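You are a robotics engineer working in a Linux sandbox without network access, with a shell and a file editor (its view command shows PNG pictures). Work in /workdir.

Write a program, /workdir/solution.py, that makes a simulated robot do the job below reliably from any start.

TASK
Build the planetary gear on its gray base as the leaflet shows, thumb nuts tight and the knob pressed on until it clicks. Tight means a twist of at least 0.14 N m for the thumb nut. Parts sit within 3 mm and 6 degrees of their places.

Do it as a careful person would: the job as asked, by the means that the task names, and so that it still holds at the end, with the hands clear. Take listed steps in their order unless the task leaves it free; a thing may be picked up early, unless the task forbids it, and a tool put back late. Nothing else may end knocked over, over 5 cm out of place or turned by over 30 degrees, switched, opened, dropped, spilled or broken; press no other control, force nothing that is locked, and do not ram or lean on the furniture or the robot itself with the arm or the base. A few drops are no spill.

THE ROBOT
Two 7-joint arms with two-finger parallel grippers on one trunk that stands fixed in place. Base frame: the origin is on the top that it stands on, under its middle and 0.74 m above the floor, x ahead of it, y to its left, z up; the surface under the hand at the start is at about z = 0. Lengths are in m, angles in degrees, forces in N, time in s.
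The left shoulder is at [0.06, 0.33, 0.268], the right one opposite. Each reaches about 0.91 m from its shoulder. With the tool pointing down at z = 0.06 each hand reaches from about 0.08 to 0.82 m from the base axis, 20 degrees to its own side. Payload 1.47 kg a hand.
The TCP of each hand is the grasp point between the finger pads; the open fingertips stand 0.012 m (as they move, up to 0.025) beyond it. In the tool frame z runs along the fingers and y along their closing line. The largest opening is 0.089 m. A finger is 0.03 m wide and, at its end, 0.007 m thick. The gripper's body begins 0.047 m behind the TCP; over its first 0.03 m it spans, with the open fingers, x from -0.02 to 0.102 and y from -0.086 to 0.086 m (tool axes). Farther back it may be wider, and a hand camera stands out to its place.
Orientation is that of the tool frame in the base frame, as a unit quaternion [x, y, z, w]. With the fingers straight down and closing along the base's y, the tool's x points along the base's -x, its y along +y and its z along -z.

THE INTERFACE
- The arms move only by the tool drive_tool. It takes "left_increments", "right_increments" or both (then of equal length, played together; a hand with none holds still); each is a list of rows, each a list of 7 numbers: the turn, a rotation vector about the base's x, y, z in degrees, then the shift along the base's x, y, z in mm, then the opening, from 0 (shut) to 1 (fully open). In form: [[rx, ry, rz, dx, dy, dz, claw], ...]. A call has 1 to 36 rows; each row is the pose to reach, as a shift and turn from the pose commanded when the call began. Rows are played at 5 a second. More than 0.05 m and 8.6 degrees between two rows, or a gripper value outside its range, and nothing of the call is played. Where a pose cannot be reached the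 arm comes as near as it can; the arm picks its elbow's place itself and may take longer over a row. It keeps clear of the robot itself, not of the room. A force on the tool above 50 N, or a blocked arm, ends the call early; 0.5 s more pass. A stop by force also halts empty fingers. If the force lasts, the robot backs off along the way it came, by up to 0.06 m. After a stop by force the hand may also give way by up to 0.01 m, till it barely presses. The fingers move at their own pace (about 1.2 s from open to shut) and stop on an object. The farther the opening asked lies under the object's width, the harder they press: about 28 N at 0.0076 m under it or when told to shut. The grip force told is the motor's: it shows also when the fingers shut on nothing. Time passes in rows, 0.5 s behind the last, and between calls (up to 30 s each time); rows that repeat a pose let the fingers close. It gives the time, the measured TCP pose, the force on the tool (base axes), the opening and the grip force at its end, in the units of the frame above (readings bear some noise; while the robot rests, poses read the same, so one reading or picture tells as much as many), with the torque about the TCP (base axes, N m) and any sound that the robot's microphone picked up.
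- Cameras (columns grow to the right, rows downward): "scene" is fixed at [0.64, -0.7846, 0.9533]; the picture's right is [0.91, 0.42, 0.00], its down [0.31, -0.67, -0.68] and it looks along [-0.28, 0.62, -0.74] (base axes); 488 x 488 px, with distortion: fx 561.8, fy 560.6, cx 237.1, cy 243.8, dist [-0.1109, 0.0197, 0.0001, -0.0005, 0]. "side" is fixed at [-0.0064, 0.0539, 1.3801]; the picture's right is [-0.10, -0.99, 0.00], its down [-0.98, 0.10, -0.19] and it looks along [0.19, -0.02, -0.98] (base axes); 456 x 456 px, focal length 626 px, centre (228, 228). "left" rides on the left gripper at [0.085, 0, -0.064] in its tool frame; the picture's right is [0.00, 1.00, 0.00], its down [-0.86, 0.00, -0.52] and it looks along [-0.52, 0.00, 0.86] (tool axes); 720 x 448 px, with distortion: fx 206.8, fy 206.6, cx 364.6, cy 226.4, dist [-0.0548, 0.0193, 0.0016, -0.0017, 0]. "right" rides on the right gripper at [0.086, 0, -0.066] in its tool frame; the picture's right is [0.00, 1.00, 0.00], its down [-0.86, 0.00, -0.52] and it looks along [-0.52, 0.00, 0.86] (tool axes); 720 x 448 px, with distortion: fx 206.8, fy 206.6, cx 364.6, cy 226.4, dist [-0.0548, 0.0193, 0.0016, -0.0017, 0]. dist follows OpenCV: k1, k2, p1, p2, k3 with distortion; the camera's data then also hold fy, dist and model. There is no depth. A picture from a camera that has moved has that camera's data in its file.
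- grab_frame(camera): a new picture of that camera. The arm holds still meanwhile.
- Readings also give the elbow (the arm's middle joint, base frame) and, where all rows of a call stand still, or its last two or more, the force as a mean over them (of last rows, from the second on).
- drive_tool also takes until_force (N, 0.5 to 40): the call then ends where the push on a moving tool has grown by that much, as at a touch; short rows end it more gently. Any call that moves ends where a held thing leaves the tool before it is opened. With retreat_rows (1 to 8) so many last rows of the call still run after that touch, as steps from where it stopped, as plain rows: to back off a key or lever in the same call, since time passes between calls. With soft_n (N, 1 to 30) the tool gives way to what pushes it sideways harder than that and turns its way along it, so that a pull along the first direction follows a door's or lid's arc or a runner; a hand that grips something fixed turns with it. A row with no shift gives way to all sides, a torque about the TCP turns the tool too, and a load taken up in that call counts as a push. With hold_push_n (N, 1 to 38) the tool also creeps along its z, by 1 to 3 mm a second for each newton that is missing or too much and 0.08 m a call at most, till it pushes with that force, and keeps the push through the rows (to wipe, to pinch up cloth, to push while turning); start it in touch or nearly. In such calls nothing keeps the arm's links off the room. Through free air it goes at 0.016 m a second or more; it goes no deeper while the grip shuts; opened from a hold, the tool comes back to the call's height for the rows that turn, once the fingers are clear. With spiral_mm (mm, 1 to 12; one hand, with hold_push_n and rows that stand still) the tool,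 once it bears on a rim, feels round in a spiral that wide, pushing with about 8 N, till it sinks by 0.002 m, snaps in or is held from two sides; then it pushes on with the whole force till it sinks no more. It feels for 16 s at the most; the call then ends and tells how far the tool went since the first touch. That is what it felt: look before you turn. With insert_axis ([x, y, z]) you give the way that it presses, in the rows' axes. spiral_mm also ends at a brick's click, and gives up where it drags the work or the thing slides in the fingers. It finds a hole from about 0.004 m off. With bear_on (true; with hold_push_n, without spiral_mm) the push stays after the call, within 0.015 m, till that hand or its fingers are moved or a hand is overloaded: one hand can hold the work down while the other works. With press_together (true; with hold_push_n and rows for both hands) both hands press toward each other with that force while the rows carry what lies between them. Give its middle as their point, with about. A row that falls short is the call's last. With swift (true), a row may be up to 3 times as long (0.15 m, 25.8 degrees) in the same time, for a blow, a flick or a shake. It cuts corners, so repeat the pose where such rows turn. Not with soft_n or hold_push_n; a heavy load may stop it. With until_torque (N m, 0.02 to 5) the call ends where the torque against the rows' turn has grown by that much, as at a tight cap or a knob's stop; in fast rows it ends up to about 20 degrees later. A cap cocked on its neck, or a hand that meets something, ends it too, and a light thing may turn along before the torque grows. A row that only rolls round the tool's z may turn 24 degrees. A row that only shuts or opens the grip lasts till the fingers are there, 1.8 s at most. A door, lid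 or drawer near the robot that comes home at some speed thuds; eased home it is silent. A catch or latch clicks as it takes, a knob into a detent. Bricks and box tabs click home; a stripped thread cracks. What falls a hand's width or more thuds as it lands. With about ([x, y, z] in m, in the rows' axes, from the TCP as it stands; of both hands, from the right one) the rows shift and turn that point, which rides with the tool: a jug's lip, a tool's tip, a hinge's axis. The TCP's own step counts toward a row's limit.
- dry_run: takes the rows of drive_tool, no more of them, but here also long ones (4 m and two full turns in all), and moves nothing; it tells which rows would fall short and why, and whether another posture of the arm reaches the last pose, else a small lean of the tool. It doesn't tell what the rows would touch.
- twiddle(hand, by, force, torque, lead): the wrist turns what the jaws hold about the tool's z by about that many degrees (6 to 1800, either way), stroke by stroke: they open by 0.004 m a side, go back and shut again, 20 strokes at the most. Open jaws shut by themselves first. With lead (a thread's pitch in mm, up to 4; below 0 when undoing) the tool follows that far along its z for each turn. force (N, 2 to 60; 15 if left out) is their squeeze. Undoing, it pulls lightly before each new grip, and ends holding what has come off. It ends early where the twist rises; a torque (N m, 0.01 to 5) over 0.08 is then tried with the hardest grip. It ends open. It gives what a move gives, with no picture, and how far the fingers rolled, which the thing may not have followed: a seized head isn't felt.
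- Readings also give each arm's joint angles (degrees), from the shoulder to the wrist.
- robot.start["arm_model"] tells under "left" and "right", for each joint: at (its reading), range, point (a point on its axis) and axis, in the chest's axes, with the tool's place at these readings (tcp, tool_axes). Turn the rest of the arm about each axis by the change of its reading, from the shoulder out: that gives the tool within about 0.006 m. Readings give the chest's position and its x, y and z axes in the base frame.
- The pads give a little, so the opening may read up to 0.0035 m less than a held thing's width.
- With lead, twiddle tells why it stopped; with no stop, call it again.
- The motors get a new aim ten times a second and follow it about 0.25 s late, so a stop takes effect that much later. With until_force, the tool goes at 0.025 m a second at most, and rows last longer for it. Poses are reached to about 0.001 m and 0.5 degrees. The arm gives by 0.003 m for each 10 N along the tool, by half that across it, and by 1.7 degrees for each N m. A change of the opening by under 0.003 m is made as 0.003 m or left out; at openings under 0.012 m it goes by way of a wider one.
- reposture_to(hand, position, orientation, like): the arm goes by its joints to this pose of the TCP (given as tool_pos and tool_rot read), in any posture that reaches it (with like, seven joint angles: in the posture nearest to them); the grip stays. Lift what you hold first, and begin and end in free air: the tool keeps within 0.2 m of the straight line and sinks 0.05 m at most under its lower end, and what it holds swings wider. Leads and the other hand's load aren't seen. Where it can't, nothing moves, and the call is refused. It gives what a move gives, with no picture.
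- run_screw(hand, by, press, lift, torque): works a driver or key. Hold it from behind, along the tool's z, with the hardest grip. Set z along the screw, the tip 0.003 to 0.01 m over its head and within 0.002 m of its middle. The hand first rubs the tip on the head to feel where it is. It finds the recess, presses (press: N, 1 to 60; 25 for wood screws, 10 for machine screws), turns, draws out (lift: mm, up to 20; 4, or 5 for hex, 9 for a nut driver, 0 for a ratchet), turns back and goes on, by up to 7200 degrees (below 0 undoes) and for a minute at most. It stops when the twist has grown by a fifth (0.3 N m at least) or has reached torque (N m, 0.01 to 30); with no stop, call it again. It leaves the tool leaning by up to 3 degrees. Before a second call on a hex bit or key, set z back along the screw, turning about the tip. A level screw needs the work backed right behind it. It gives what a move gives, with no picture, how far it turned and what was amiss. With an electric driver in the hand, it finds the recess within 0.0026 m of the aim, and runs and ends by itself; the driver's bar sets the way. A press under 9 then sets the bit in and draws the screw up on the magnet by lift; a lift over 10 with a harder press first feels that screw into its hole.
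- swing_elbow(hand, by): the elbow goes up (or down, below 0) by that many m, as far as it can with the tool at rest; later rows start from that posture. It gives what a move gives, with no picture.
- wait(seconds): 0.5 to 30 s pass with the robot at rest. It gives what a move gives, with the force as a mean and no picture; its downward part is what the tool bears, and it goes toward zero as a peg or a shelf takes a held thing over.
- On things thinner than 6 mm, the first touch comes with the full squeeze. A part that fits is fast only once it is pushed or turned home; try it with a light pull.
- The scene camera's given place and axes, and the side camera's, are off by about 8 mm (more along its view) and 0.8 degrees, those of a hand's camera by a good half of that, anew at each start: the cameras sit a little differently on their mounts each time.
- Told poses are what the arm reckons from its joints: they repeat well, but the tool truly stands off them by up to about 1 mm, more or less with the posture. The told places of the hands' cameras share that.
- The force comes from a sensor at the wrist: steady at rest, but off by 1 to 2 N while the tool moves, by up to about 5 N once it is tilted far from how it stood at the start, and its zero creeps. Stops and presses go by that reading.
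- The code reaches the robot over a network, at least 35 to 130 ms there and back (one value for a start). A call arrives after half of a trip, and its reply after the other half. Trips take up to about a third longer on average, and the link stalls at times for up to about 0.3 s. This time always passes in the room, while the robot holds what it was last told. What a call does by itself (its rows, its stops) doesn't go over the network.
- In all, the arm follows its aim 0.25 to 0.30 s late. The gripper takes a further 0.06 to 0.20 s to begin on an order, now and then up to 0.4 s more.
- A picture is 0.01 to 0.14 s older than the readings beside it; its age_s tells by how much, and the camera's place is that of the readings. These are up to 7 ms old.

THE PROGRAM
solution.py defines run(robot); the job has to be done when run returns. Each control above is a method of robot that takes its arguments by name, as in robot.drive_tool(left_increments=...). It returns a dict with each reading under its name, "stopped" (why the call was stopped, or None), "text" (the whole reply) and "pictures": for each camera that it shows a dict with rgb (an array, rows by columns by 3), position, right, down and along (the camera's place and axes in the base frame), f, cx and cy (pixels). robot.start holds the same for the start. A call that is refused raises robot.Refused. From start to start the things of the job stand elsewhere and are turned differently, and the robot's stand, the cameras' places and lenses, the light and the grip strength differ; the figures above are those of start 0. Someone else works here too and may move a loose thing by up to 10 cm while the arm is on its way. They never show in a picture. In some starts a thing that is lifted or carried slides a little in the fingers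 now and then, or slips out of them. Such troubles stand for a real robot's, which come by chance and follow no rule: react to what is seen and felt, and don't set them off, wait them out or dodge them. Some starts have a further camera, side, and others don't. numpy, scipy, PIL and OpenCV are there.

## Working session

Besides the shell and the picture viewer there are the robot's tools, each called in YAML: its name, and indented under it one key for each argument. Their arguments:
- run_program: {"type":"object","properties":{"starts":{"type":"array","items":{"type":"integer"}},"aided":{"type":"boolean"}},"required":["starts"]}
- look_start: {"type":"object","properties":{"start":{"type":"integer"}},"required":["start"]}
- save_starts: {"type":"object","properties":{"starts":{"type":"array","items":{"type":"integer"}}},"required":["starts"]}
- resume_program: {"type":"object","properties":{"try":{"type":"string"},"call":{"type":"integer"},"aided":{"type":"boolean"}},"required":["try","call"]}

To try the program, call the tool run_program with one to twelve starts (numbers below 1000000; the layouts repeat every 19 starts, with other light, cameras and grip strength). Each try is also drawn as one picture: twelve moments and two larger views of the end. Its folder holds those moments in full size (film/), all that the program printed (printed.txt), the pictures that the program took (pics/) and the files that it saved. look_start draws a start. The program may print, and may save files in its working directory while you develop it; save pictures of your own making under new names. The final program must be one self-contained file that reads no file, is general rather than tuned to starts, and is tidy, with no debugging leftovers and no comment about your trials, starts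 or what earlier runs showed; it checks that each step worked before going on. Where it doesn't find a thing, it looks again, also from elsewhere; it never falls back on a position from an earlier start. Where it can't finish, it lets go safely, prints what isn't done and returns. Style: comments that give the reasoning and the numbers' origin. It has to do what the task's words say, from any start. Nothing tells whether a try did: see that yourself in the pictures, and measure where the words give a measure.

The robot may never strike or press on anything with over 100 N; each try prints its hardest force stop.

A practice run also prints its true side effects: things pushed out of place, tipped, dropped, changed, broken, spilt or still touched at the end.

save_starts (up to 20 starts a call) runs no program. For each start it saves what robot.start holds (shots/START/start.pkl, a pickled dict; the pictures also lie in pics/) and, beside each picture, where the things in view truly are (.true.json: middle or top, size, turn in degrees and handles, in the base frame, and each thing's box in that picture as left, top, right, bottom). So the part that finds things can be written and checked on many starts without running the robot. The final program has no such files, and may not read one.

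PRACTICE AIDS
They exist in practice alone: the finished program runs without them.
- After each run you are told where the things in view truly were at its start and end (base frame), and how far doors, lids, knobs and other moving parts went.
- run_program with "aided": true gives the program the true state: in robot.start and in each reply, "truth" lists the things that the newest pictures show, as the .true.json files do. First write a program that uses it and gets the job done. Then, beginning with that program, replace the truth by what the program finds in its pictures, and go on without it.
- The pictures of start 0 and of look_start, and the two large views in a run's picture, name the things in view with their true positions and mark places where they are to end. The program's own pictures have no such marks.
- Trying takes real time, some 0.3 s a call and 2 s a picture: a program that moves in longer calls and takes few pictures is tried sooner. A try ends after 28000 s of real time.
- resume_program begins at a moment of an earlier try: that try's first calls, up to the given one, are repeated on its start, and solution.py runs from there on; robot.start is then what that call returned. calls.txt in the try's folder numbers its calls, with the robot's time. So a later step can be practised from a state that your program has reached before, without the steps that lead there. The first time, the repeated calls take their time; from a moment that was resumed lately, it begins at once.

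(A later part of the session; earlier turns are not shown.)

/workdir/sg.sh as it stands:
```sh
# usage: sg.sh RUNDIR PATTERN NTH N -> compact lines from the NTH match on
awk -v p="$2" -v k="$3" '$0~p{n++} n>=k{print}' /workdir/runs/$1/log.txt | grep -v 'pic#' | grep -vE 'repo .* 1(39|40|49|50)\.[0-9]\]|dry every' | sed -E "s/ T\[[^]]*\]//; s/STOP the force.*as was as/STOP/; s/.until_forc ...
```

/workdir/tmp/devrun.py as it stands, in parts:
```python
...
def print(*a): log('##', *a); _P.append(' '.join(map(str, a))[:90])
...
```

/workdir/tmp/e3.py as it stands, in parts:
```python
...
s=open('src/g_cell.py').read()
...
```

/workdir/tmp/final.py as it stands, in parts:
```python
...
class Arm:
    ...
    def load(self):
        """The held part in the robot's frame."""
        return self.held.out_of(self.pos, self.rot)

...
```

```bash
cd /workdir; ls runs/052_start119/pics | head -70 | tr '\n' ' '; echo; sed -n 60,200p runs/052_start119/calls.txt | awk '{printf "%s:%s:%s ", $1,$2,substr($4,1,4)}'; echo; cat mont.py; cat tmp/hem.py; cat py.sh; ls tmp | tr '\n' ' '
```

```text
000_left.json 000_left.png 000_right.json 000_right.png 000_scene.json 000_scene.png 000_side.json 000_side.png 005_left.json 005_left.png 007_left.json 007_left.png 009_left.json 009_left.png 013_left.json 013_left.png 015_left.json 015_left.png 017_left.json 017_left.png 020_left.json 020_left.png 023_left.json 023_left.png 027_right.json 027_right.png 029_right.json 029_right.png 031_right.json 031_right.png 035_right.json 035_right.png 037_right.json 037_right.png 039_right.json 039_right.png 042_right.json 042_right.png 045_right.json 045_right.png 047_right.json 047_right.png 050_right.json 050_right.png 055_left.json 055_left.png 057_left.json 057_left.png 059_left.json 059_left.png 062_left.json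 062_left.png 064_left.json 064_left.png 067_left.json 067_left.png 069_left.json 069_left.png 072_left.json 072_left.png 075_left.json 075_left.png 077_left.json 077_left.png 079_left.json 079_left.png 085_left.json 085_left.png 088_left.json 088_left.png 
60:92.6:repo 61:92.6:grab 62:95.6:repo 63:95.6:grab 64:97.6:repo 65:97.6:grab 66:101.8:repo 67:104.1:driv 68:104.2:dry_ 69:104.2:grab 70:110.4:driv 71:110.5:grab 72:112.3:driv 73:114.2:driv 74:115.4:driv 75:117.0:driv 76:118.0:driv 77:121.9:repo 78:128.7:repo 79:128.8:grab 80:131.4:repo 81:131.4:grab 82:138.7:repo 83:144.7:repo 84:144.7:grab 85:147.3:repo 86:147.5:grab 87:150.8:repo 88:150.9:grab 89:154.1:repo 90:154.1:grab 91:156.3:repo 92:156.4:grab 93:158.9:repo 94:158.9:grab 95:161.7:repo 96:161.8:grab 97:164.2:repo 98:164.3:grab 99:172.3:repo 100:172.3:grab 101:174.3:repo 102:174.4:grab 103:177.1:repo 104:177.1:grab 105:181.2:repo 106:191.6:repo 107:193.2:driv 108:193.2:dry_ 109:193.3:grab 110:195.4:driv 111:195.4:grab 112:196.2:driv 113:197.4:driv 114:199.4:driv 115:201.0:driv 116:203.4:repo 117:203.4:grab 118:205.3:repo 119:205.4:grab 120:208.4:repo 121:208.4:grab 122:211.2:repo 123:211.3:grab 124:219.3:repo 125:226.0:repo 126:226.0:grab 127:228.5:repo 128:228.6:grab 129:230.8:repo 130:230.8:grab 131:233.1:repo 132:233.1:grab 133:234.9:repo 134:235.0:grab 135:237.3:repo 136:237.4:grab 137:245.2:repo 138:245.3:grab 139:248.0:repo 140:248.1:grab 141:249.9:repo 142:249.9:grab 143:254.1:repo 144:261.1:repo 145:262.5:driv 146:262.5:dry_ 147:262.6:grab 148:264.3:driv 149:264.3:grab 150:265.2:driv 151:266.4:driv 152:267.9:driv 153:269.5:driv 154:273.9:repo 155:274.0:grab 156:276.2:repo 157:276.2:grab 158:283.5:repo 159:289.5:repo 160:289.6:grab 161:292.1:repo 162:292.2:grab 163:295.8:repo 164:295.8:grab 165:298.9:repo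 166:299.0:grab 167:301.4:repo 168:301.4:grab 169:303.9:repo 170:304.0:grab 171:306.1:repo 172:306.1:grab 173:309.3:repo 174:309.4:grab 175:318.1:repo 176:318.1:grab 177:321.0:repo 178:321.1:grab 179:322.9:repo 180:323.0:grab 181:330.1:repo 182:330.1:grab 183:332.7:repo 184:332.7:grab 185:335.3:repo 186:335.3:grab 187:337.9:repo 188:337.9:grab 189:339.9:repo 190:343.8:driv 191:347.8:driv 192:349.4:driv 193:350.4:driv 194:353.9:repo 195:355.0:driv 196:355.1:dry_ 197:355.1:grab 198:359.4:driv 199:359.4:grab 200:364.9:driv 
import cv2, numpy as np, sys
def mont(ims,cols,out='tmp/a.png'):
    h=max(i.shape[0] for i in ims); w=max(i.shape[1] for i in ims)
    ims=[cv2.copyMakeBorder(i,0,h-i.shape[0],0,w-i.shape[1],0) for i in ims]
    while len(ims)%cols: ims.append(np.zeros_like(ims[0]))
    cv2.imwrite(out,np.vstack([np.hstack(ims[i:i+cols]) for i in range(0,len(ims),cols)]))
def up(im,s): return cv2.resize(im,None,fx=s,fy=s,interpolation=cv2.INTER_CUBIC)
if __name__=='__main__':
    mont([cv2.imread(f) for f in sys.argv[2:]],int(sys.argv[1]))
# ---- harness: drops between the studs ----
_bring = Builder.bring
_S = {'rng': None, 'done': set()}
def _br(self, arm, pos, rots):
    if _S['rng'] is None: _S['rng'] = np.random.default_rng(int(abs(self.left.mount[0]) * 1e8))
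    rng = _S['rng']; step = len(self.seated)
    to_seat = np.linalg.norm(pos[:2] - self.base) < 0.06
    if not to_seat or step in _S['done'] or step not in HEM: return _bring(self, arm, pos, rots)
    _S['done'].add(step)
    shape = arm.held.shape
    spot = at(self.base + polar(rng.uniform(.008, .022), rng.uniform(0, 360)), 0.)
    rot = _bring(self, arm, at(spot, 0.07), rots)
    if rot is None: return rot
    self.lower(arm, at(spot, 0.06), rot, step=0.01)
    arm.drive(rot=Rotation.from_rotvec(arm.aim_rot.apply(Y) * rng.uniform(-8, 8), degrees=True) * arm.aim_rot)
    log('#D', shape.name, _f(arm.pos))
    g = (arm.gap + 0.012) / FULL_GAP
    rows = [[0, 0, 0, 0, 0, 0, g]] * 3 + [[0, 0, 0, 0, 0, 30., g]] + [[0, 0, 0, 0, 0, 60., 0.]] * 4
    r = self.robot.drive_tool(**{arm.side + '_increments': rows}); arm.aim = arm.aim + Z * .06
    arm.finish(r, True); arm.drive(gap=0.0)
    log('#D not lost?', arm.gap)
    return _bring(self, arm, pos, rots)
Builder.bring = _br
_hem = Builder.is_hemmed_in
def _h(self, thing, room):
    r = _hem(self, thing, room)
    if not thing.stands and thing.hole is None:
        w = self.best(self.ways_to_take(thing), thing)
        log('#D hemmed', r, 'bottom %.1f' % (thing.bottom * 1000), 'asked %.1f' % (room * 1000), w and 'room %.1f' % (1000 * self.room(w, thing)))
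    return r
Builder.is_hemmed_in = _h
HEM = (2, 3, 5, 6, 8, 9)
del LEAFLET[10:]
cd /workdir; OMP_NUM_THREADS=1 PYTHONPATH=$PYTHONPATH:/workdir python3 "$@"
__pycache__ a.png all.pkl b.png cal_left.npy cal_right.npy cands.pkl cock.py collect.py devrun.py drops.py e1.py e2.py e3.py e4.py e5.py ends.py final.py first.py hem.py inst.pkl lay.py lay2.py leans.py lifts.py lint.py mkres.py mkres2.py nut1.py o1 o2 p.py p2.py reach.py res.py scene0.png scene12.png scene18.png scene6.png side0.png side12.png side18.png side6.png src_v1 src_v2 src_v3 src_v4 src_v5 src_v6 src_v7 src_v8 t1.py t10.py t11.py t12.py t13.py t14.py t2.py t20.py t21.py t22.py t23.py t24.py t25.py t26.py t27.py t3.py t30.py t31.py t32.py t33.py t34.pkl t34.py t35.py t36.py t37.py t38.py t39.py t4.py t40.py t41.py t42.py t43.py t44.py t45.py t46.py t47.py t48.py t5.py t6.py t7.py t8.py t9.py x1.py 
```

```bash
cd /workdir; ls runs/052_start119/pics/*.png | xargs -n1 basename | tr '\n' ' ' | cut -c1-1300; echo; P=runs/052_start119/pics; sh py.sh mont.py 2 $P/067_left.png $P/069_left.png $P/072_left.png $P/075_left.png; cat tmp/mkres2.py; cat tmp/res.py | head -40
```

```text
000_left.png 000_right.png 000_scene.png 000_side.png 005_left.png 007_left.png 009_left.png 013_left.png 015_left.png 017_left.png 020_left.png 023_left.png 027_right.png 029_right.png 031_right.png 035_right.png 037_right.png 039_right.png 042_right.png 045_right.png 047_right.png 050_right.png 055_left.png 057_left.png 059_left.png 062_left.png 064_left.png 067_left.png 069_left.png 072_left.png 075_left.png 077_left.png 079_left.png 085_left.png 088_left.png 098_right.png 100_right.png 104_left.png 107_left.png 109_left.png 111_left.png 114_left.png 116_left.png 118_left.png 120_left.png 123_left.png 125_left.png 127_left.png 137_right.png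 139_right.png 146_right.png 148_right.png 150_right.png 152_right.png 156_left.png 158_left.png 160_left.png 163_left.png 165_left.png 167_left.png 169_left.png 172_left.png 174_left.png 183_right.png 185_right.png 191_right.png 194_right.png 197_left.png 200_left.png 202_left.png 204_left.png 206_left.png 208_left.png 210_left.png 213_left.png 215_left.png 217_left.png 219_left.png 222_left.png 224_left.png 226_left.png 228_left.png 238_left.png 240_left.png 248_left.png 251_left.png 255_left.png 261_left.png 263_left.png 270_left.png 274_left.png 278_left.png 283_left.png 285_left.png 293_left.png 296_left.png 300_left.png 306_left.png 30

# usage: mkres2.py RUNDIR NSEATED NSTEPS -> tmp/res.py
import sys,pickle,numpy as np
d=sys.argv[1]; cal=pickle.load(open(f'runs/{d}/cal.pkl','rb'))
L=lambda v:[round(float(x),6) for x in v]
st={k:(L(m),L(p),float(y)) for k,(m,p,y) in cal.items()}
open('tmp/res.py','w').write('''
_ST=%r; _N=%d
def _prep2(self):
    for a in self.arms:
        m,p,y=_ST[a.side]; a.mount=np.array(m); a.base=Thing(BASE,np.array(p),spin(y)); a.aim_gap=a.gap
    self.base=self.left.base.pos[:2]; self.left.wall=self.base[1]+0.49; self.racked=[]; self.right.parked=True
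    self.seated=[Thing(s,at(xy,HANDLING[s].seat),spin(0)) for s,xy in LEAFLET[:_N]]
    self.follow_base()
    self.read_planets(self.left, self.hover(self.left,self.base,0.11,self.left.yaw))
    log('planets',[round(t.yaw,1) for t in self.seated if t.shape is PLANET])
    self.survey()
    del LEAFLET[_N+%d:]; del LEAFLET[:_N]
Builder.prepare=_prep2
'''%(st,int(sys.argv[2]),int(sys.argv[3])))

_ST={'cal': {'left': ([0.002093, 0.001147, -0.00328, -0.00047, -0.002703, 0.001432], [0.314333, 0.078896, 0.0], 0.251088438715982), 'right': ([-0.005697, 0.000684, -0.000246, 0.001283, 0.005114, 0.00317], [0.31376, 0.080229, 0.0], 0.22394980876438808)}, 'side': 'left', 'base': ([0.314333, 0.078896, 0.0], 0.251088438715982), 'xy': [0.330897, 0.080988], 'things': [('spacer', [0.302918, -0.153303, 0.0], [0.0, 0.0, -1e-05, 1.0]), ('bushing', [0.510725, -0.259063, 0.0], [0.0, 0.0, -2e-05, 1.0]), ('knob', [0.304361, -0.096444, 0.0], [0.0, 0.0, 0.132552, 0.991176]), ('bushing', [0.529791, -0.155772, 0.0], [0.0, 0.0, -7.3e-05, 1.0]), ('spacer', [0.435971, 0.056675, 0.0], [0.0, 0.0, 1.1e-05, 1.0]), ('planet gear', [0.253741, -0.210584, 0.0], [0.0, 0.0, 0.142816, 0.989749]), ('planet gear', [0.167523, 0.08099, 0.0], [0.0, 0.0, 0.014723, 0.999892]), ('ring gear', [0.22516, 0.354119, 0.0], [0.0, 0.0, 0.057382, 0.998352]), ('spacer', [0.4481, 0.092124, 0.0], [0.0, 0.0, 6e-06, 1.0]), ('rack', [0.433816, -0.105866, 0.0], [0.0, 0.0, 0.662316, 0.749225]), ('thumb nut', [0.505895, 0.063698, 0.0], [0.0, 0.0, 5.5e-05, 1.0]), ('carrier', [0.402414, 0.432658, 0.0], [0.0, 0.0, 0.310018, 0.950731]), ('planet gear', [0.221419, -0.080402, 0.0], [0.0, 0.0, 0.177375, 0.984143]), ('sun gear', [0.339773, -0.248361, 0.0], [0.0, 0.0, 0.150095, 0.988672]), ('thumb nut', [0.485619, 0.148797, 0.0], [0.0, 0.0, 0.000166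, 1.0]), ('thumb nut', [0.126616, -0.078019, 0.0], [0.0, 0.0, -1.9e-05, 1.0]), ('bushing', [0.600188, -0.180505, 0.0], [0.0, 0.0, 6e-06, 1.0]), ('pin', [0.441863, -0.040761, 0.006], [0.0, 0.0, 0.662316, 0.749225])], 'seated': [('bearing', [0.0, 0.0, 0.0115], [0.0, 0.0, 0.497357, 0.867546]), ('pin', [0.03375, 0.0, 0.006], [0.0, 0.0, 0.381246, 0.924474])]}
_SH={s.name:s for s in HANDLING}; _SH['rack']=RACK
def _prep2(self):
    b=_ST['cal'][_ST['side']]; dp=np.array(_ST['base'][0])-b[1]; dy=_ST['base'][1]-b[2]
    for a in self.arms:
        m,p,y=_ST['cal'][a.side]; a.mount=np.array(m); a.base=Thing(BASE,np.array(p)+dp,spin(y+dy)); a.aim_gap=a.gap
    self.base=self.left.base.pos[:2]; self.left.wall=self.base[1]+0.49; self.racked=[]; self.right.parked=True
    self.things=[Thing(_SH[n],p,Rotation.from_quat(q)) for n,p,q in _ST['things']]
    self.seated=[Thing(_SH[n],p,Rotation.from_quat(q)) for n,p,q in _ST['seated']]
    del LEAFLET[len(self.seated)+2:]; del LEAFLET[:len(self.seated)]
Builder.prepare=_prep2
_att=Builder.attempt; _first=[1]
def _att2(self,shape,xy,tries):
    if _first: _first.pop(); raise Lost('resumed',np.array(_ST['xy']))
    return _att(self,shape,xy,tries)
Builder.attempt=_att2
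```

View /workdir/tmp/a.png

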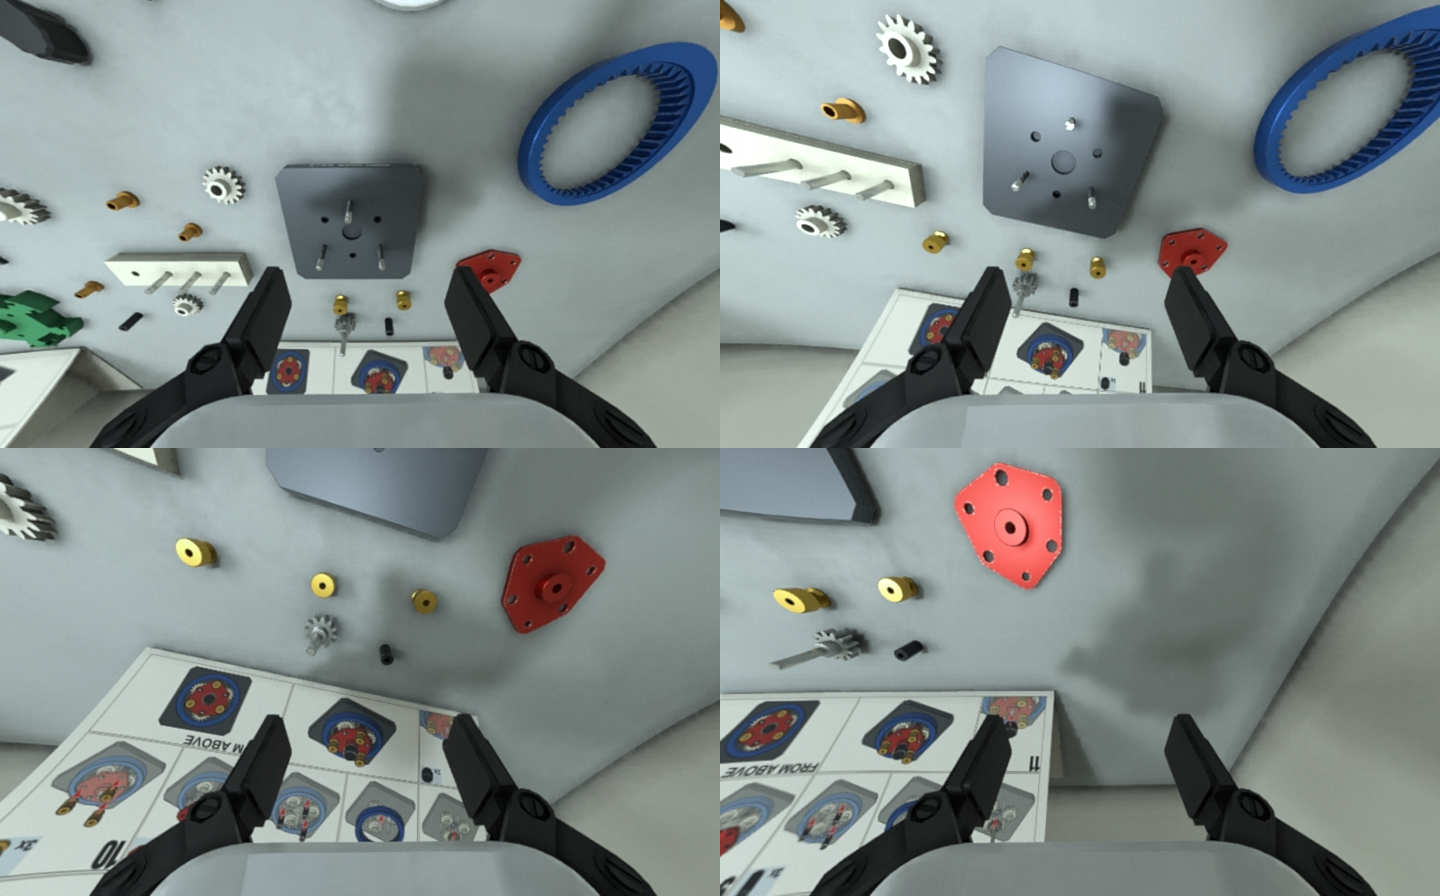

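```bash
cd /workdir; P=runs/052_start119/pics; sh py.sh mont.py 2 $P/085_left.png $P/088_left.png $P/137_right.png $P/139_right.png $P/183_right.png $P/185_right.png; for n in 085_left 088_left 137_right 139_right 183_right 185_right; do python3 -c "
import json;d=json.load(open('$P/$n.json'));print('$n',d['position'],d['along'])"; done; sh sg.sh 053_start119 '^#F bearing' 1 30; sh sg.sh 050_start100 '^#F bearing' 1 12
```

```text
085_left [0.1444, 0.1524, 0.1538] [-0.6203, -0.6186, -0.4823]
088_left [0.1449, 0.1527, 0.0689] [-0.6192, -0.6186, -0.4836]
137_right [0.0535, 0.0617, 0.248] [-0.1683, -0.1664, -0.9716]
139_right [0.0542, 0.0616, 0.2406] [-0.1656, -0.1701, -0.9715]
183_right [0.1394, 0.1469, 0.1353] [-0.6701, -0.668, -0.3235]
185_right [0.1364, 0.1495, 0.1244] [-0.6475, -0.6896, -0.3244]
#F bearing bea[65 74]73 bus[421 -118]73 pla[287 -99]62 spa[495 -96]81 bus[280 19]69 thu[442 353]73 kno[144 59]71 bus[323 78]6
  67 driv l 108 [66.9 76.6 140.5] y-134.9 F[0.4 0.2 -0.3] g35.6   
  69 driv l 114 [67.5 76.3 55.0] y-134.9 F[0.4 0.2 -0.1] g35.6 {uf5}  
  71 driv l 116 [66.7 77.4 34.8] y-135.4 F[0.6 0.2 -0.2] g35.6 {uf4}  
  72 driv l 117 [66.6 77.4 34.8] y-135.4 F[0.4 0.2 0.1] g21.2   
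  73 driv l 119 [66.6 77.8 54.5] y-135.3 F[0.6 0.2 -0.5] g21.2 {uf9}  
  74 driv l 121 [66.7 77.6 159.9] y-135.4 F[0.5 0.0 -0.5] g21.2   
  75 repo l 123 [68.6 0.5 159.9] y-135.2 F[0.6 0.3 -0.4] g21.2   
  76 repo l 126 [201.2 -42.1 160.3] y120.1 F[0.4 0.1 0.0] g0.0  STOP the held thing left the tool; the commanded pose i [('he
## The bearing: it slipped out of the fingers.
#S bear pic 35 at [201 -42] 4 views 1s [166.5 -41.3 5.5] tilt 0 m0.72 TRUE [-1.5 0.3 0.5] yaw 0 tilt 180
#F bearing bea[167 -41]72 bus[421 -118]73 pla[287 -99]62 spa[495 -96]81 bus[280 19]69 thu[442 353]73 bus[323 78]61 pla[462 11
  86 driv l 143 [166.8 -41.6 139.4] y105.0 F[0.4 -0.1 0.0] g36.0   
  88 driv l 149 [167.2 -41.4 51.0] y105.0 F[0.3 -0.2 -0.2] g36.0 {uf5}  
  90 driv l 150 [167.1 -41.2 30.6] y105.0 F[0.3 0.1 -0.1] g36.0 {uf4}  
  91 driv l 152 [167.1 -41.2 30.7] y105.0 F[0.3 0.3 0.3] g22.0   
  92 driv l 154 [167.1 -41.8 50.4] y105.0 F[0.6 -0.1 -0.4] g22.0 {uf9}  
  93 driv l 156 [166.9 -40.9 159.6] y104.9 F[0.3 -0.1 -0.4] g22.0   
  94 repo l 158 [316.6 280.7 159.8] y-179.8 F[0.2 -0.2 -0.3] g22.0   
  95 driv l 159 [315.9 280.4 79.1] y179.5 F[0.4 -0.2 -0.4] g22.0   
#H bear pic 38 took [0.0 0.0 0.0] TRUE [-0.3 0.4 0.1] yaw 0 tilt 180
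#B True
  97 driv l 162 [316.6 280.5 51.5] y-179.9 F[0.5 -0.1 -0.1] g22.0 {uf4}  
  98 driv l 164 [316.3 280.5 47.8] y-179.9 F[0.1 -0.3 0.1] g22.0 {uf2} STOP 
#H bear pic 39 took [0.0 0.0 0.0] TRUE [-0.4 -0.6 0.4] yaw 0 tilt 180
 100 driv l 165 [316.6 280.4 50.8] y-179.9 F[0.5 -0.1 -0.1] g22.0   
 101 driv l 166 [315.5 280.2 49.7] y-179.9 F[0.4 0.0 -0.3] g22.0   
 102 driv l 168 [315.4 281.2 47.8] y-179.9 F[0.3 -0.7 0.2] g22.0 {uf2} STOP 
#H bear pic 40 took [0.0 0.0 0.0] TRUE [-0.7 -0.2 0.4] yaw 0 tilt 180
 104 driv l 169 [315.4 281.2 50.7] y-179.9 F[0.4 -0.1 -0.3] g22.0   
#F bearing bea[65 73]74 bus[421 -118]76 spa[494 -97]84 bus[279 18]68 pla[287 -100]58 thu[442 352]75 bus[322 78]60 pla[461 9]5
  67 driv l 111 [66.7 74.8 139.8] y-134.8 F[1.4 0.3 0.4] g36.0   
  69 driv l 117 [67.2 75.1 55.2] y-135.1 F[1.4 0.5 0.2] g36.0 {uf5}  
  71 driv l 119 [67.6 75.9 34.8] y-135.1 F[1.1 0.4 0.3] g36.0 {uf4}  
  72 driv l 121 [67.5 75.9 34.8] y-135.1 F[0.9 0.4 0.4] g21.6   
  73 driv l 123 [67.3 75.8 54.6] y-135.1 F[1.3 0.4 0.0] g21.6 {uf9}  
  74 driv l 125 [66.9 76.3 160.5] y-135.1 F[1.4 0.0 0.3] g21.6   
  75 repo l 129 [482.9 581.3 159.8] y-149.8 F[1.1 0.1 0.4] g21.6   
  76 driv l 131 [483.0 581.5 65.2] y-150.2 F[1.5 0.3 0.0] g21.6   
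  77 driv l 135 [482.8 580.7 34.9] y-150.3 F[1.2 0.3 0.3] g21.6 {uf2} STOP 
  78 driv l 136 [482.8 580.7 34.8] y-150.3 F[1.2 0.3 -0.1] g28.4   
  79 driv l 138 [482.4 580.7 80.2] y-150.2 F[1.6 0.4 0.1] g28.4   
```

View /workdir/tmp/a.png

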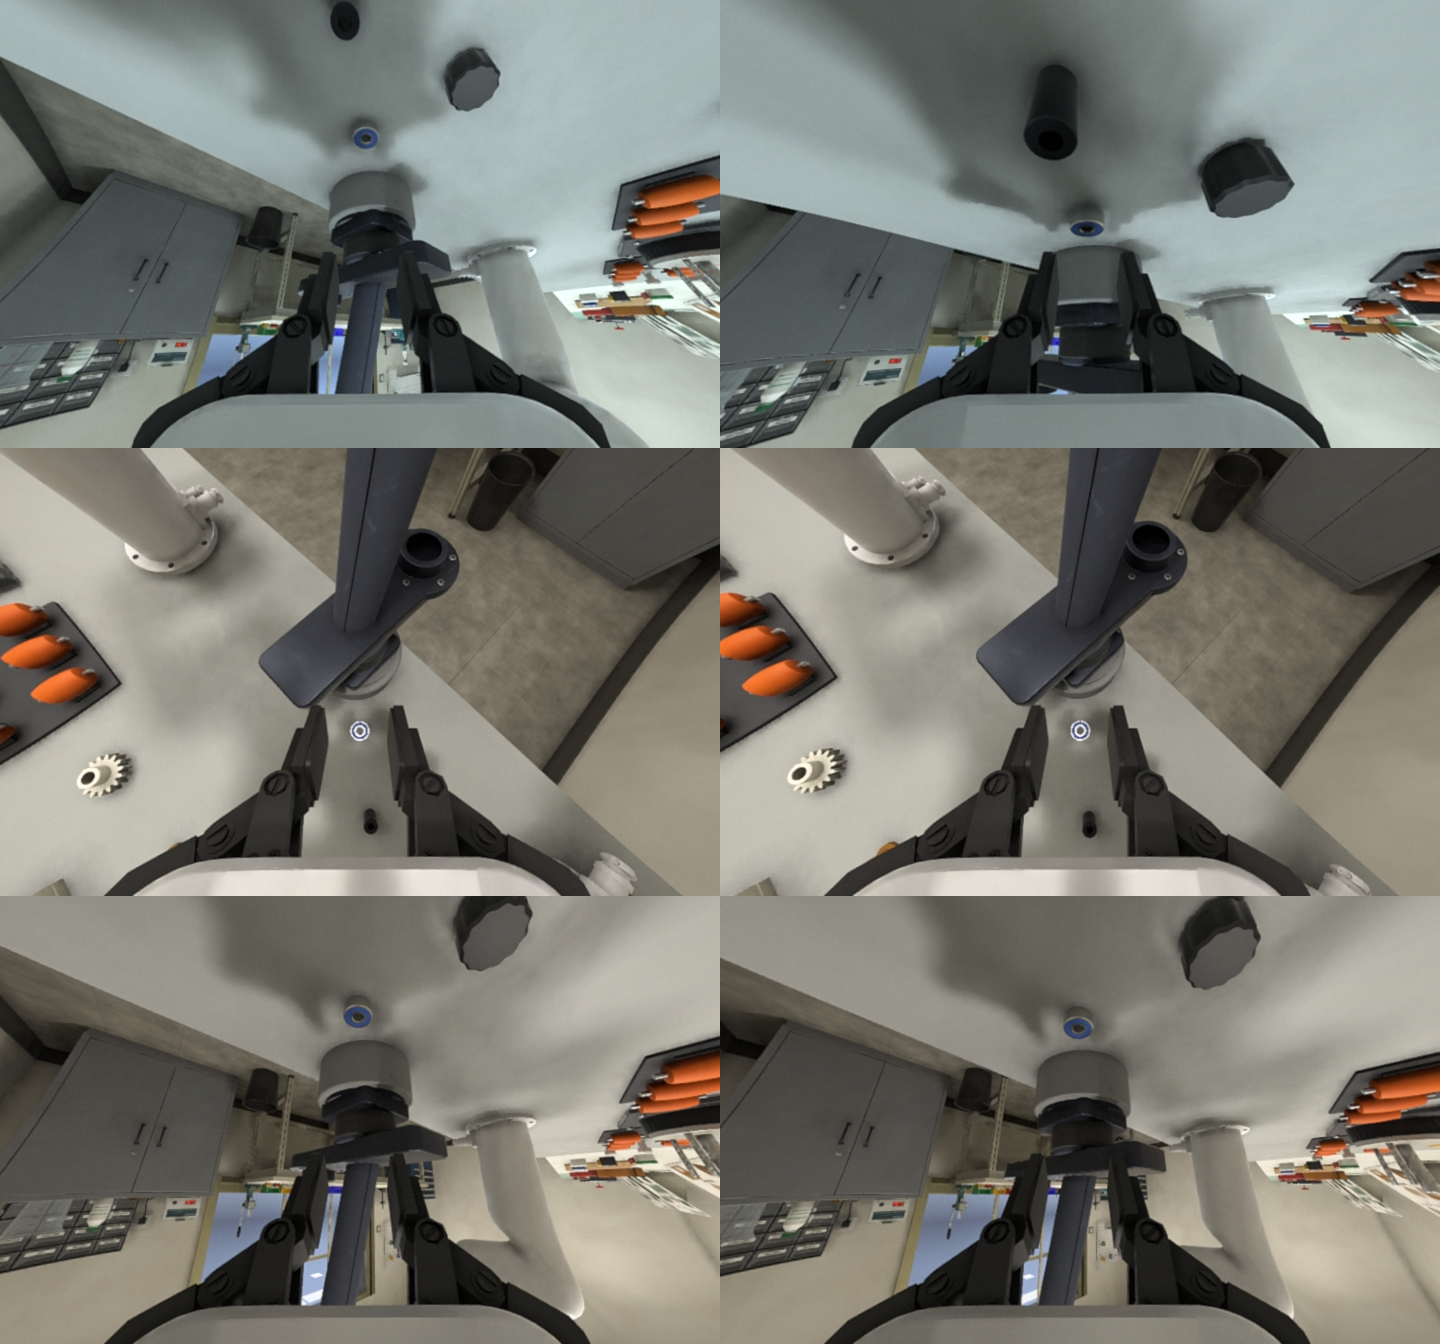

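```bash
cd /workdir; python3 - <<'E'
import json,glob,os
P='runs/052_start128/pics/'
fs=sorted(glob.glob(P+'*.json'),key=lambda f:int(os.path.basename(f).split('_')[0]))
out=[]
for f in fs[60:135]:
    d=json.load(open(f)); out.append('%s[%d %d %d]'%(os.path.basename(f)[:-5].replace('_left','l').replace('_right','r'),*[v*1000 for v in d['position']]))
print(' '.join(out))
print(d.keys())
E
awk '$2>420 && $2<800{printf "%s:%d:%s ", $1,$2,substr($4,1,2)}' runs/052_start128/calls.txt; cat runs/052_start128/printed.txt; cat src/c_view.py
```

```text
225l[552 -84 206] 227l[553 -84 126] 234l[404 -31 205] 236l[498 -109 206] 238l[577 -14 205] 241l[482 63 205] 249l[233 157 205] 251l[338 95 205] 253l[401 201 205] 255l[295 263 205] 258l[467 29 205] 260l[573 -30 205] 262l[633 75 205] 264l[527 136 206] 268l[301 -190 205] 271l[301 -190 125] 278l[386 208 180] 281l[388 210 148] 283l[385 209 142] 288l[386 208 140] 292l[385 208 159] 297r[146 -202 215] 299r[228 -260 216] 301r[381 -260 215] 303r[542 -199 215] 309l[384 -41 215] 311l[229 -40 215] 313l[69 -40 215] 315l[90 148 215] 317l[229 180 215] 319l[384 179 216] 321l[384 399 215] 323l[229 399 216] 326l[147 457 216] 328l[457 18 206] 330l[561 -44 205] 332l[625 59 205] 334l[520 122 206] 338r[138 -191 216] 340r[287 -199 216] 342r[442 -199 216] 344r[542 -139 216] 347l[445 19 215] 349l[289 20 216] 352l[130 19 216] 354l[160 222 215] 356l[289 240 215] 358l[444 239 215] 362l[444 460 216] 364l[288 459 216] 366l[140 467 215] 369l[457 18 206] 371l[561 -44 205] 373l[625 59 205] 375l[521 123 206] 385l[233 158 205] 387l[339 96 205] 389l[401 201 205] 391l[296 263 205] 393l[470 31 206] 395l[576 -27 205] 397l[636 79 205] 399l[529 138 205] 403r[137 -191 215] 405r[287 -200 215] 407r[442 -200 215] 409r[542 -139 215] 412l[445 19 216] 414l[289 19 215] 416l[129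 19 216] 418l[161 222 216] 420l[289 239 216] 422l[444 239 216] 427l[444 459 216] 429l[288 459 216]
dict_keys(['position', 'right', 'down', 'along', 'f', 'cx', 'cy', 'fy', 'dist', 'model', 'age_s'])
241:420:dr 242:420:gr 243:424:dr 244:425:gr 245:426:dr 246:427:dr 247:429:dr 248:429:gr 249:439:dr 250:440:dr 251:442:dr 252:442:gr 253:443:dr 254:447:re 255:453:re 256:453:gr 257:455:re 258:455:gr 259:459:re 260:459:gr 261:461:re 262:462:gr 263:465:re 264:472:re 265:473:re 266:479:re 267:479:gr 268:482:re 269:483:gr 270:485:re 271:485:gr 272:487:re 273:487:gr 274:490:re 275:490:gr 276:493:re 277:493:gr 278:501:re 279:501:gr 280:504:re 281:504:gr 282:506:re 283:506:gr 284:513:re 285:513:gr 286:516:re 287:516:gr 288:518:re 289:519:gr 290:521:re 291:521:gr 292:528:re 293:535:re 294:535:gr 295:538:re 296:538:gr 297:541:re 298:541:gr 299:543:re 300:543:gr 301:551:re 302:557:re 303:558:gr 304:560:re 305:560:gr 306:563:re 307:563:gr 308:566:re 309:566:gr 310:569:re 311:569:gr 312:571:re 313:571:gr 314:574:re 315:581:re 316:584:re 317:584:gr 318:586:re 319:586:gr 320:589:re 321:589:gr 322:596:re 323:596:gr 324:599:re 325:599:gr 326:602:re 327:602:gr 328:605:re 329:605:gr 330:610:re 331:616:re 332:618:re 333:619:dr 334:627:dr 335:629:dr 336:632:dr 337:634:re 338:634:gr 339:636:re 340:637:gr 341:639:re 342:639:gr 343:642:re 344:642:gr 345:648:re 346:649:gr 347:651:re 348:651:gr 349:654:re 350:654:gr 351:657:re 352:657:gr 353:661:re 354:668:re 355:668:gr 356:670:re 357:670:gr 358:673:re 359:673:gr 360:675:re 361:675:gr 362:683:re 363:689:re 364:689:gr 365:692:re 366:692:gr 367:694:re 368:694:gr 369:696:re 370:697:gr 371:699:re 372:699:gr 373:702:re 374:702:gr 375:704:re 376:712:re 377:713:re 378:713:gr 379:716:re 380:716:gr 381:718:re 382:718:gr 383:725:re 384:725:gr 385:727:re 386:728:gr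 387:730:re 388:730:gr 389:733:re 390:733:gr 391:737:re 392:743:re 393:744:re 394:744:gr 395:747:re 396:747:gr 397:750:re 398:750:gr 399:752:re 400:753:gr 401:761:re 402:761:gr 403:764:re 404:764:gr 405:767:re 406:767:gr 407:769:re 408:770:gr 409:777:re 410:779:re 411:779:gr 412:782:re 413:782:gr 414:785:re 415:785:gr 416:788:re 417:788:gr 418:795:re 419:795:gr 420:798:re 421:798:gr The bushing: it slipped out of the fingers.
The bushing: it had to be drawn out of a tight spot.
The bushing: no hand can get at it.
The bushing: no hand can get at it.
The bushing: it had to be drawn out of a tight spot.
Stopped: the bushing could not be built in. Not done: bushing, planet gear, planet gear, planet gear, sun gear, ring gear, spacer, spacer, spacer, carrier, thumb nut, thumb nut, thumb nut, knob

# ---------------------------------------------------------------------------------------------
# Pictures
# ---------------------------------------------------------------------------------------------

FINGER_ROW, BODY_ROW = 250, 350     # the fingers show below the first row, the gripper's body below the second


def sample(image, uv):
    """The image's values at the pixels uv (any shape); zero outside."""
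    flat = np.asarray(uv, np.float32).reshape(-1, 2)
    # cv2.remap takes maps of under 32768 a side, so the list is folded into rows.
    grid = np.zeros((len(flat) // 256 + 1, 256, 2), np.float32)
    grid.reshape(-1, 2)[:len(flat)] = flat
    out = cv2.remap(image, grid, None, cv2.INTER_LINEAR, borderValue=0)
    return out.reshape((-1,) + image.shape[2:])[:len(flat)].reshape(uv.shape[:-1] + image.shape[2:])


class View:
    """One picture of a hand camera, with the camera's place."""

    def __init__(self, picture, mount):
        self.focal = np.array([picture["f"], picture.get("fy", picture["f"])])
        self.middle = np.array([picture["cx"], picture["cy"]])
        self.dist = np.array(picture.get("dist", [0.0] * 5), float)
        axes = Rotation.from_matrix([picture["right"], picture["down"], picture["along"]]).as_matrix()
        self.told = np.array(picture["position"], float), axes
        self.remount(mount)
        self.rgb = np.asarray(picture["rgb"], np.float32)
        # Logarithms make contrasts independent of the light; the 12 keeps the grain of black down.
        r, g, b = cv2.split(np.log(cv2.GaussianBlur(self.rgb, (0, 0), 0.6) + 12))
        self.tone = cv2.merge([(r + g + b) / 3, r - g, b - (r + g) / 2])    # light, red, blue
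        gx, gy = (cv2.Sobel(self.tone, -1, *d) / 8 for d in ((1, 0), (0, 1)))
        xx, yy, xy = (gx * gx).sum(2), (gy * gy).sum(2), (gx * gy).sum(2)
        # Edge direction as the doubled angle, so that an edge counts whichever side is lighter.
        # Its length levels off at 1 from a slope of about 3 % a pixel, well above the grain.
        self.lines = cv2.merge([xx - yy, 2 * xy]) / (xx + yy + 0.03 ** 2)[..., None]
        self.table = np.median(self.tone[:FINGER_ROW:4, 100:-100:4].reshape(-1, 3), 0)
        # Masks: on an edge, near an edge, not hidden by the hand, and away from the edges of known things.
        self.sharp = np.uint8(np.linalg.norm(self.lines, axis=2) > 0.5)
        self.busy = cv2.dilate(self.sharp, np.ones((13, 13)))
        self.clear = np.zeros(xx.shape, np.uint8)
        self.clear[4:FINGER_ROW, 4:-4] = 1
        self.open = self.clear > 0

    def spare_fingers(self, pos, rot, gap):
        """With a calibrated camera all of the picture can be used but the fingers themselves."""
        self.clear[4:BODY_ROW, 4:-4] = 1
        tip = np.interp(gap, [40 * MM, FULL_GAP], [TIP, 13 * MM]) / MM
        # Pad, backing and link of a finger, each as (half width, y beyond the gap, z) of its corners.
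        pad = [(15.5, y, z) for y in (-0.3, 8) for z in (tip + 0.5, tip - 45)]
        backing = [(9, 2, tip - 8), (9, 15, tip - 8), (13, 2, tip - 45), (13, 21, tip - 45)]
        link = [(13, 2, tip - 40), (13, 21, tip - 40), (17, 2, -50), (17, 66, -50)]
        for side in (-1, 1):
            for piece in (pad, backing, link):
                corners = np.array([(k * x, side * (gap / MM / 2 + y), z) for x, y, z in piece for k in (-1, 1)])
                uv = self.project(pos + rot.apply(corners * MM))
                cv2.fillConvexPoly(self.clear, cv2.convexHull(np.round(uv).astype(np.int32)), 0)

    def discount(self, things):
        """From now on only edges that none of these things accounts for count as sharp, and only theirs as busy."""
        drawn = np.zeros_like(self.clear)
        for thing in things:
            u, v = np.round(thing.edges(self)[1]).astype(int).T
            drawn[v, u] = 1
        self.open = (self.clear > 0) & (cv2.dilate(drawn, np.ones((7, 7))) == 0)
        self.sharp *= cv2.erode(self.clear, np.ones((5, 5))) * self.open
        self.busy = np.uint8(cv2.blur(np.float32(self.sharp), (13, 13)) > 0.05)

    def remount(self, mount):
        """Applies a correction of the told place: shift and turn (rad) in the camera's axes."""
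        place, axes = self.told
        self.place = place + mount[:3] @ axes
        self.axes = Rotation.from_rotvec(mount[3:6]).as_matrix() @ axes

    def project(self, points):
        """The pixels at which points show."""
        x, y, depth = np.tensordot(self.axes, points - self.place, (1, -1))
        x, y = np.clip(np.array([x, y]) / np.maximum(depth, 1e-3), -3, 3)
        k1, k2, p1, p2, k3 = self.dist
        r2 = x * x + y * y
        s = 1 + r2 * (k1 + r2 * (k2 + r2 * k3))
        bent = [x * s + 2 * p1 * x * y + p2 * (r2 + 2 * x * x), y * s + 2 * p2 * x * y + p1 * (r2 + 2 * y * y)]
        return np.stack(bent, -1) * self.focal + self.middle

    def cast(self, uv, z):
        """Where the rays through the pixels uv meet the level plane at height z."""
        plain = (np.asarray(uv, float).reshape(-1, 1, 2) - self.middle) / self.focal
        xy = cv2.undistortPoints(plain, np.eye(3), self.dist).reshape(-1, 2)
        rays = at(xy, 1.0) @ self.axes
        return self.place + rays * ((z - self.place[2]) / np.minimum(rays[:, 2], -1e-3))[:, None]

    def shows(self, uv):
        """Which pixels lie in the picture and aren't hidden by the hand."""
        return sample(self.clear, uv) > 0

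    def coloured(self, colour):
        """Which pixels lie within a colour's bounds."""
        return cv2.inRange(self.tone, self.table + colour[0], self.table + colour[1]) > 0

    def painted(self, uv, colour):
        """Whether most of the pixels along uv's last axis but one lie within a colour's bounds."""
        tone = sample(self.tone, uv) - self.table
        return ((tone > colour[0]) & (tone < colour[1])).all(-1).mean(-1) > 0.55

    def normals(self, points, tangents):
        """The pixels of edge points and the unit normals of their edges in the picture."""
        uv = self.project(points)
        along = unit(self.project(points + tangents * 0.1 * MM) - uv)
        return uv, np.stack([along[..., 1], -along[..., 0]], -1)

    def agreement(self, uv, normals):
        """Per point: 1 on an edge that runs as expected, 0 on plain ground, -1 on one across."""
        nx, ny = normals[..., 0], normals[..., 1]
        lines = sample(self.lines, uv)
        return lines[..., 0] * (nx * nx - ny * ny) + lines[..., 1] * 2 * nx * ny

    def snap(self, uv, normals, reach):
        """Moves each pixel along its normal, by reach at most, onto the sharpest edge. Also gives which met one."""
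        steps = np.arange(-reach - 2, reach + 2.01, 0.25)
        across = np.stack([normals[:, 1], -normals[:, 0]], -1)
        # Three neighbouring profiles are averaged against the grain.
        profile = sum(sample(self.rgb, (uv + k * across)[:, None] + normals[:, None] * steps[:, None])
                      for k in (-0.7, 0, 0.7)) / 3
        slope = np.linalg.norm(gaussian_filter1d(profile, 2.5, axis=1, order=1), axis=2)[:, 7:-7]
        slope *= 4 / (profile.mean((1, 2)) + 12)[:, None]
        peak = (slope[:, 1:-1] >= slope[:, :-2]) & (slope[:, 1:-1] > slope[:, 2:])
        merit = slope[:, 1:-1] * peak * np.exp(-0.5 * (steps[8:-8] / reach) ** 2)
        rows, i = np.arange(len(uv)), merit.argmax(1) + 1
        a, b, c = slope[rows, i - 1], slope[rows, i], slope[rows, i + 1]
        shift = steps[i + 7] + 0.125 * (c - a) / np.maximum(2 * b - a - c, 1e-9)
        return uv + normals * shift[:, None], (merit.max(1) > 0) & (b > 0.03)
```

```bash
cd /workdir; P=runs/052_start128/pics; sh py.sh mont.py 2 $P/236_left.png $P/241_left.png $P/258_left.png $P/260_left.png $P/262_left.png $P/264_left.png; sed -n '/def find_leaflet/,/^$/p' src/d_base.py; sed -n '/def find_leaflet/,$p' src/d_base.py | head -30
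```

```text
def find_leaflet(views, base):
    """The leaflet's lower edge: the one long line ahead of the base that all pictures put at one place on the table.

def find_leaflet(views, base):
    """The leaflet's lower edge: the one long line ahead of the base that all pictures put at one place on the table.

    Gives how well it shows, how far ahead of the base's middle it runs, and its slope.
    """
    ahead, slope, left = np.mgrid[0.18:0.34:MM, -0.1:0.1:0.01, -0.17:0.17:30j]
    total, count = 0.0, 10
    for view in views:
        uv, normals = view.normals(at(base + np.stack([ahead + slope * left, left], -1), 0.0), Y)
        total += (view.agreement(uv, normals) * view.shows(uv)).sum(2)
        count += view.shows(uv).sum(2)
    i = np.unravel_index((total / count).argmax(), total.shape)
    return (total / count)[i], ahead[i][0] - 5 * MM, slope[i][0]     # the line is printed 5 mm from the edge
```

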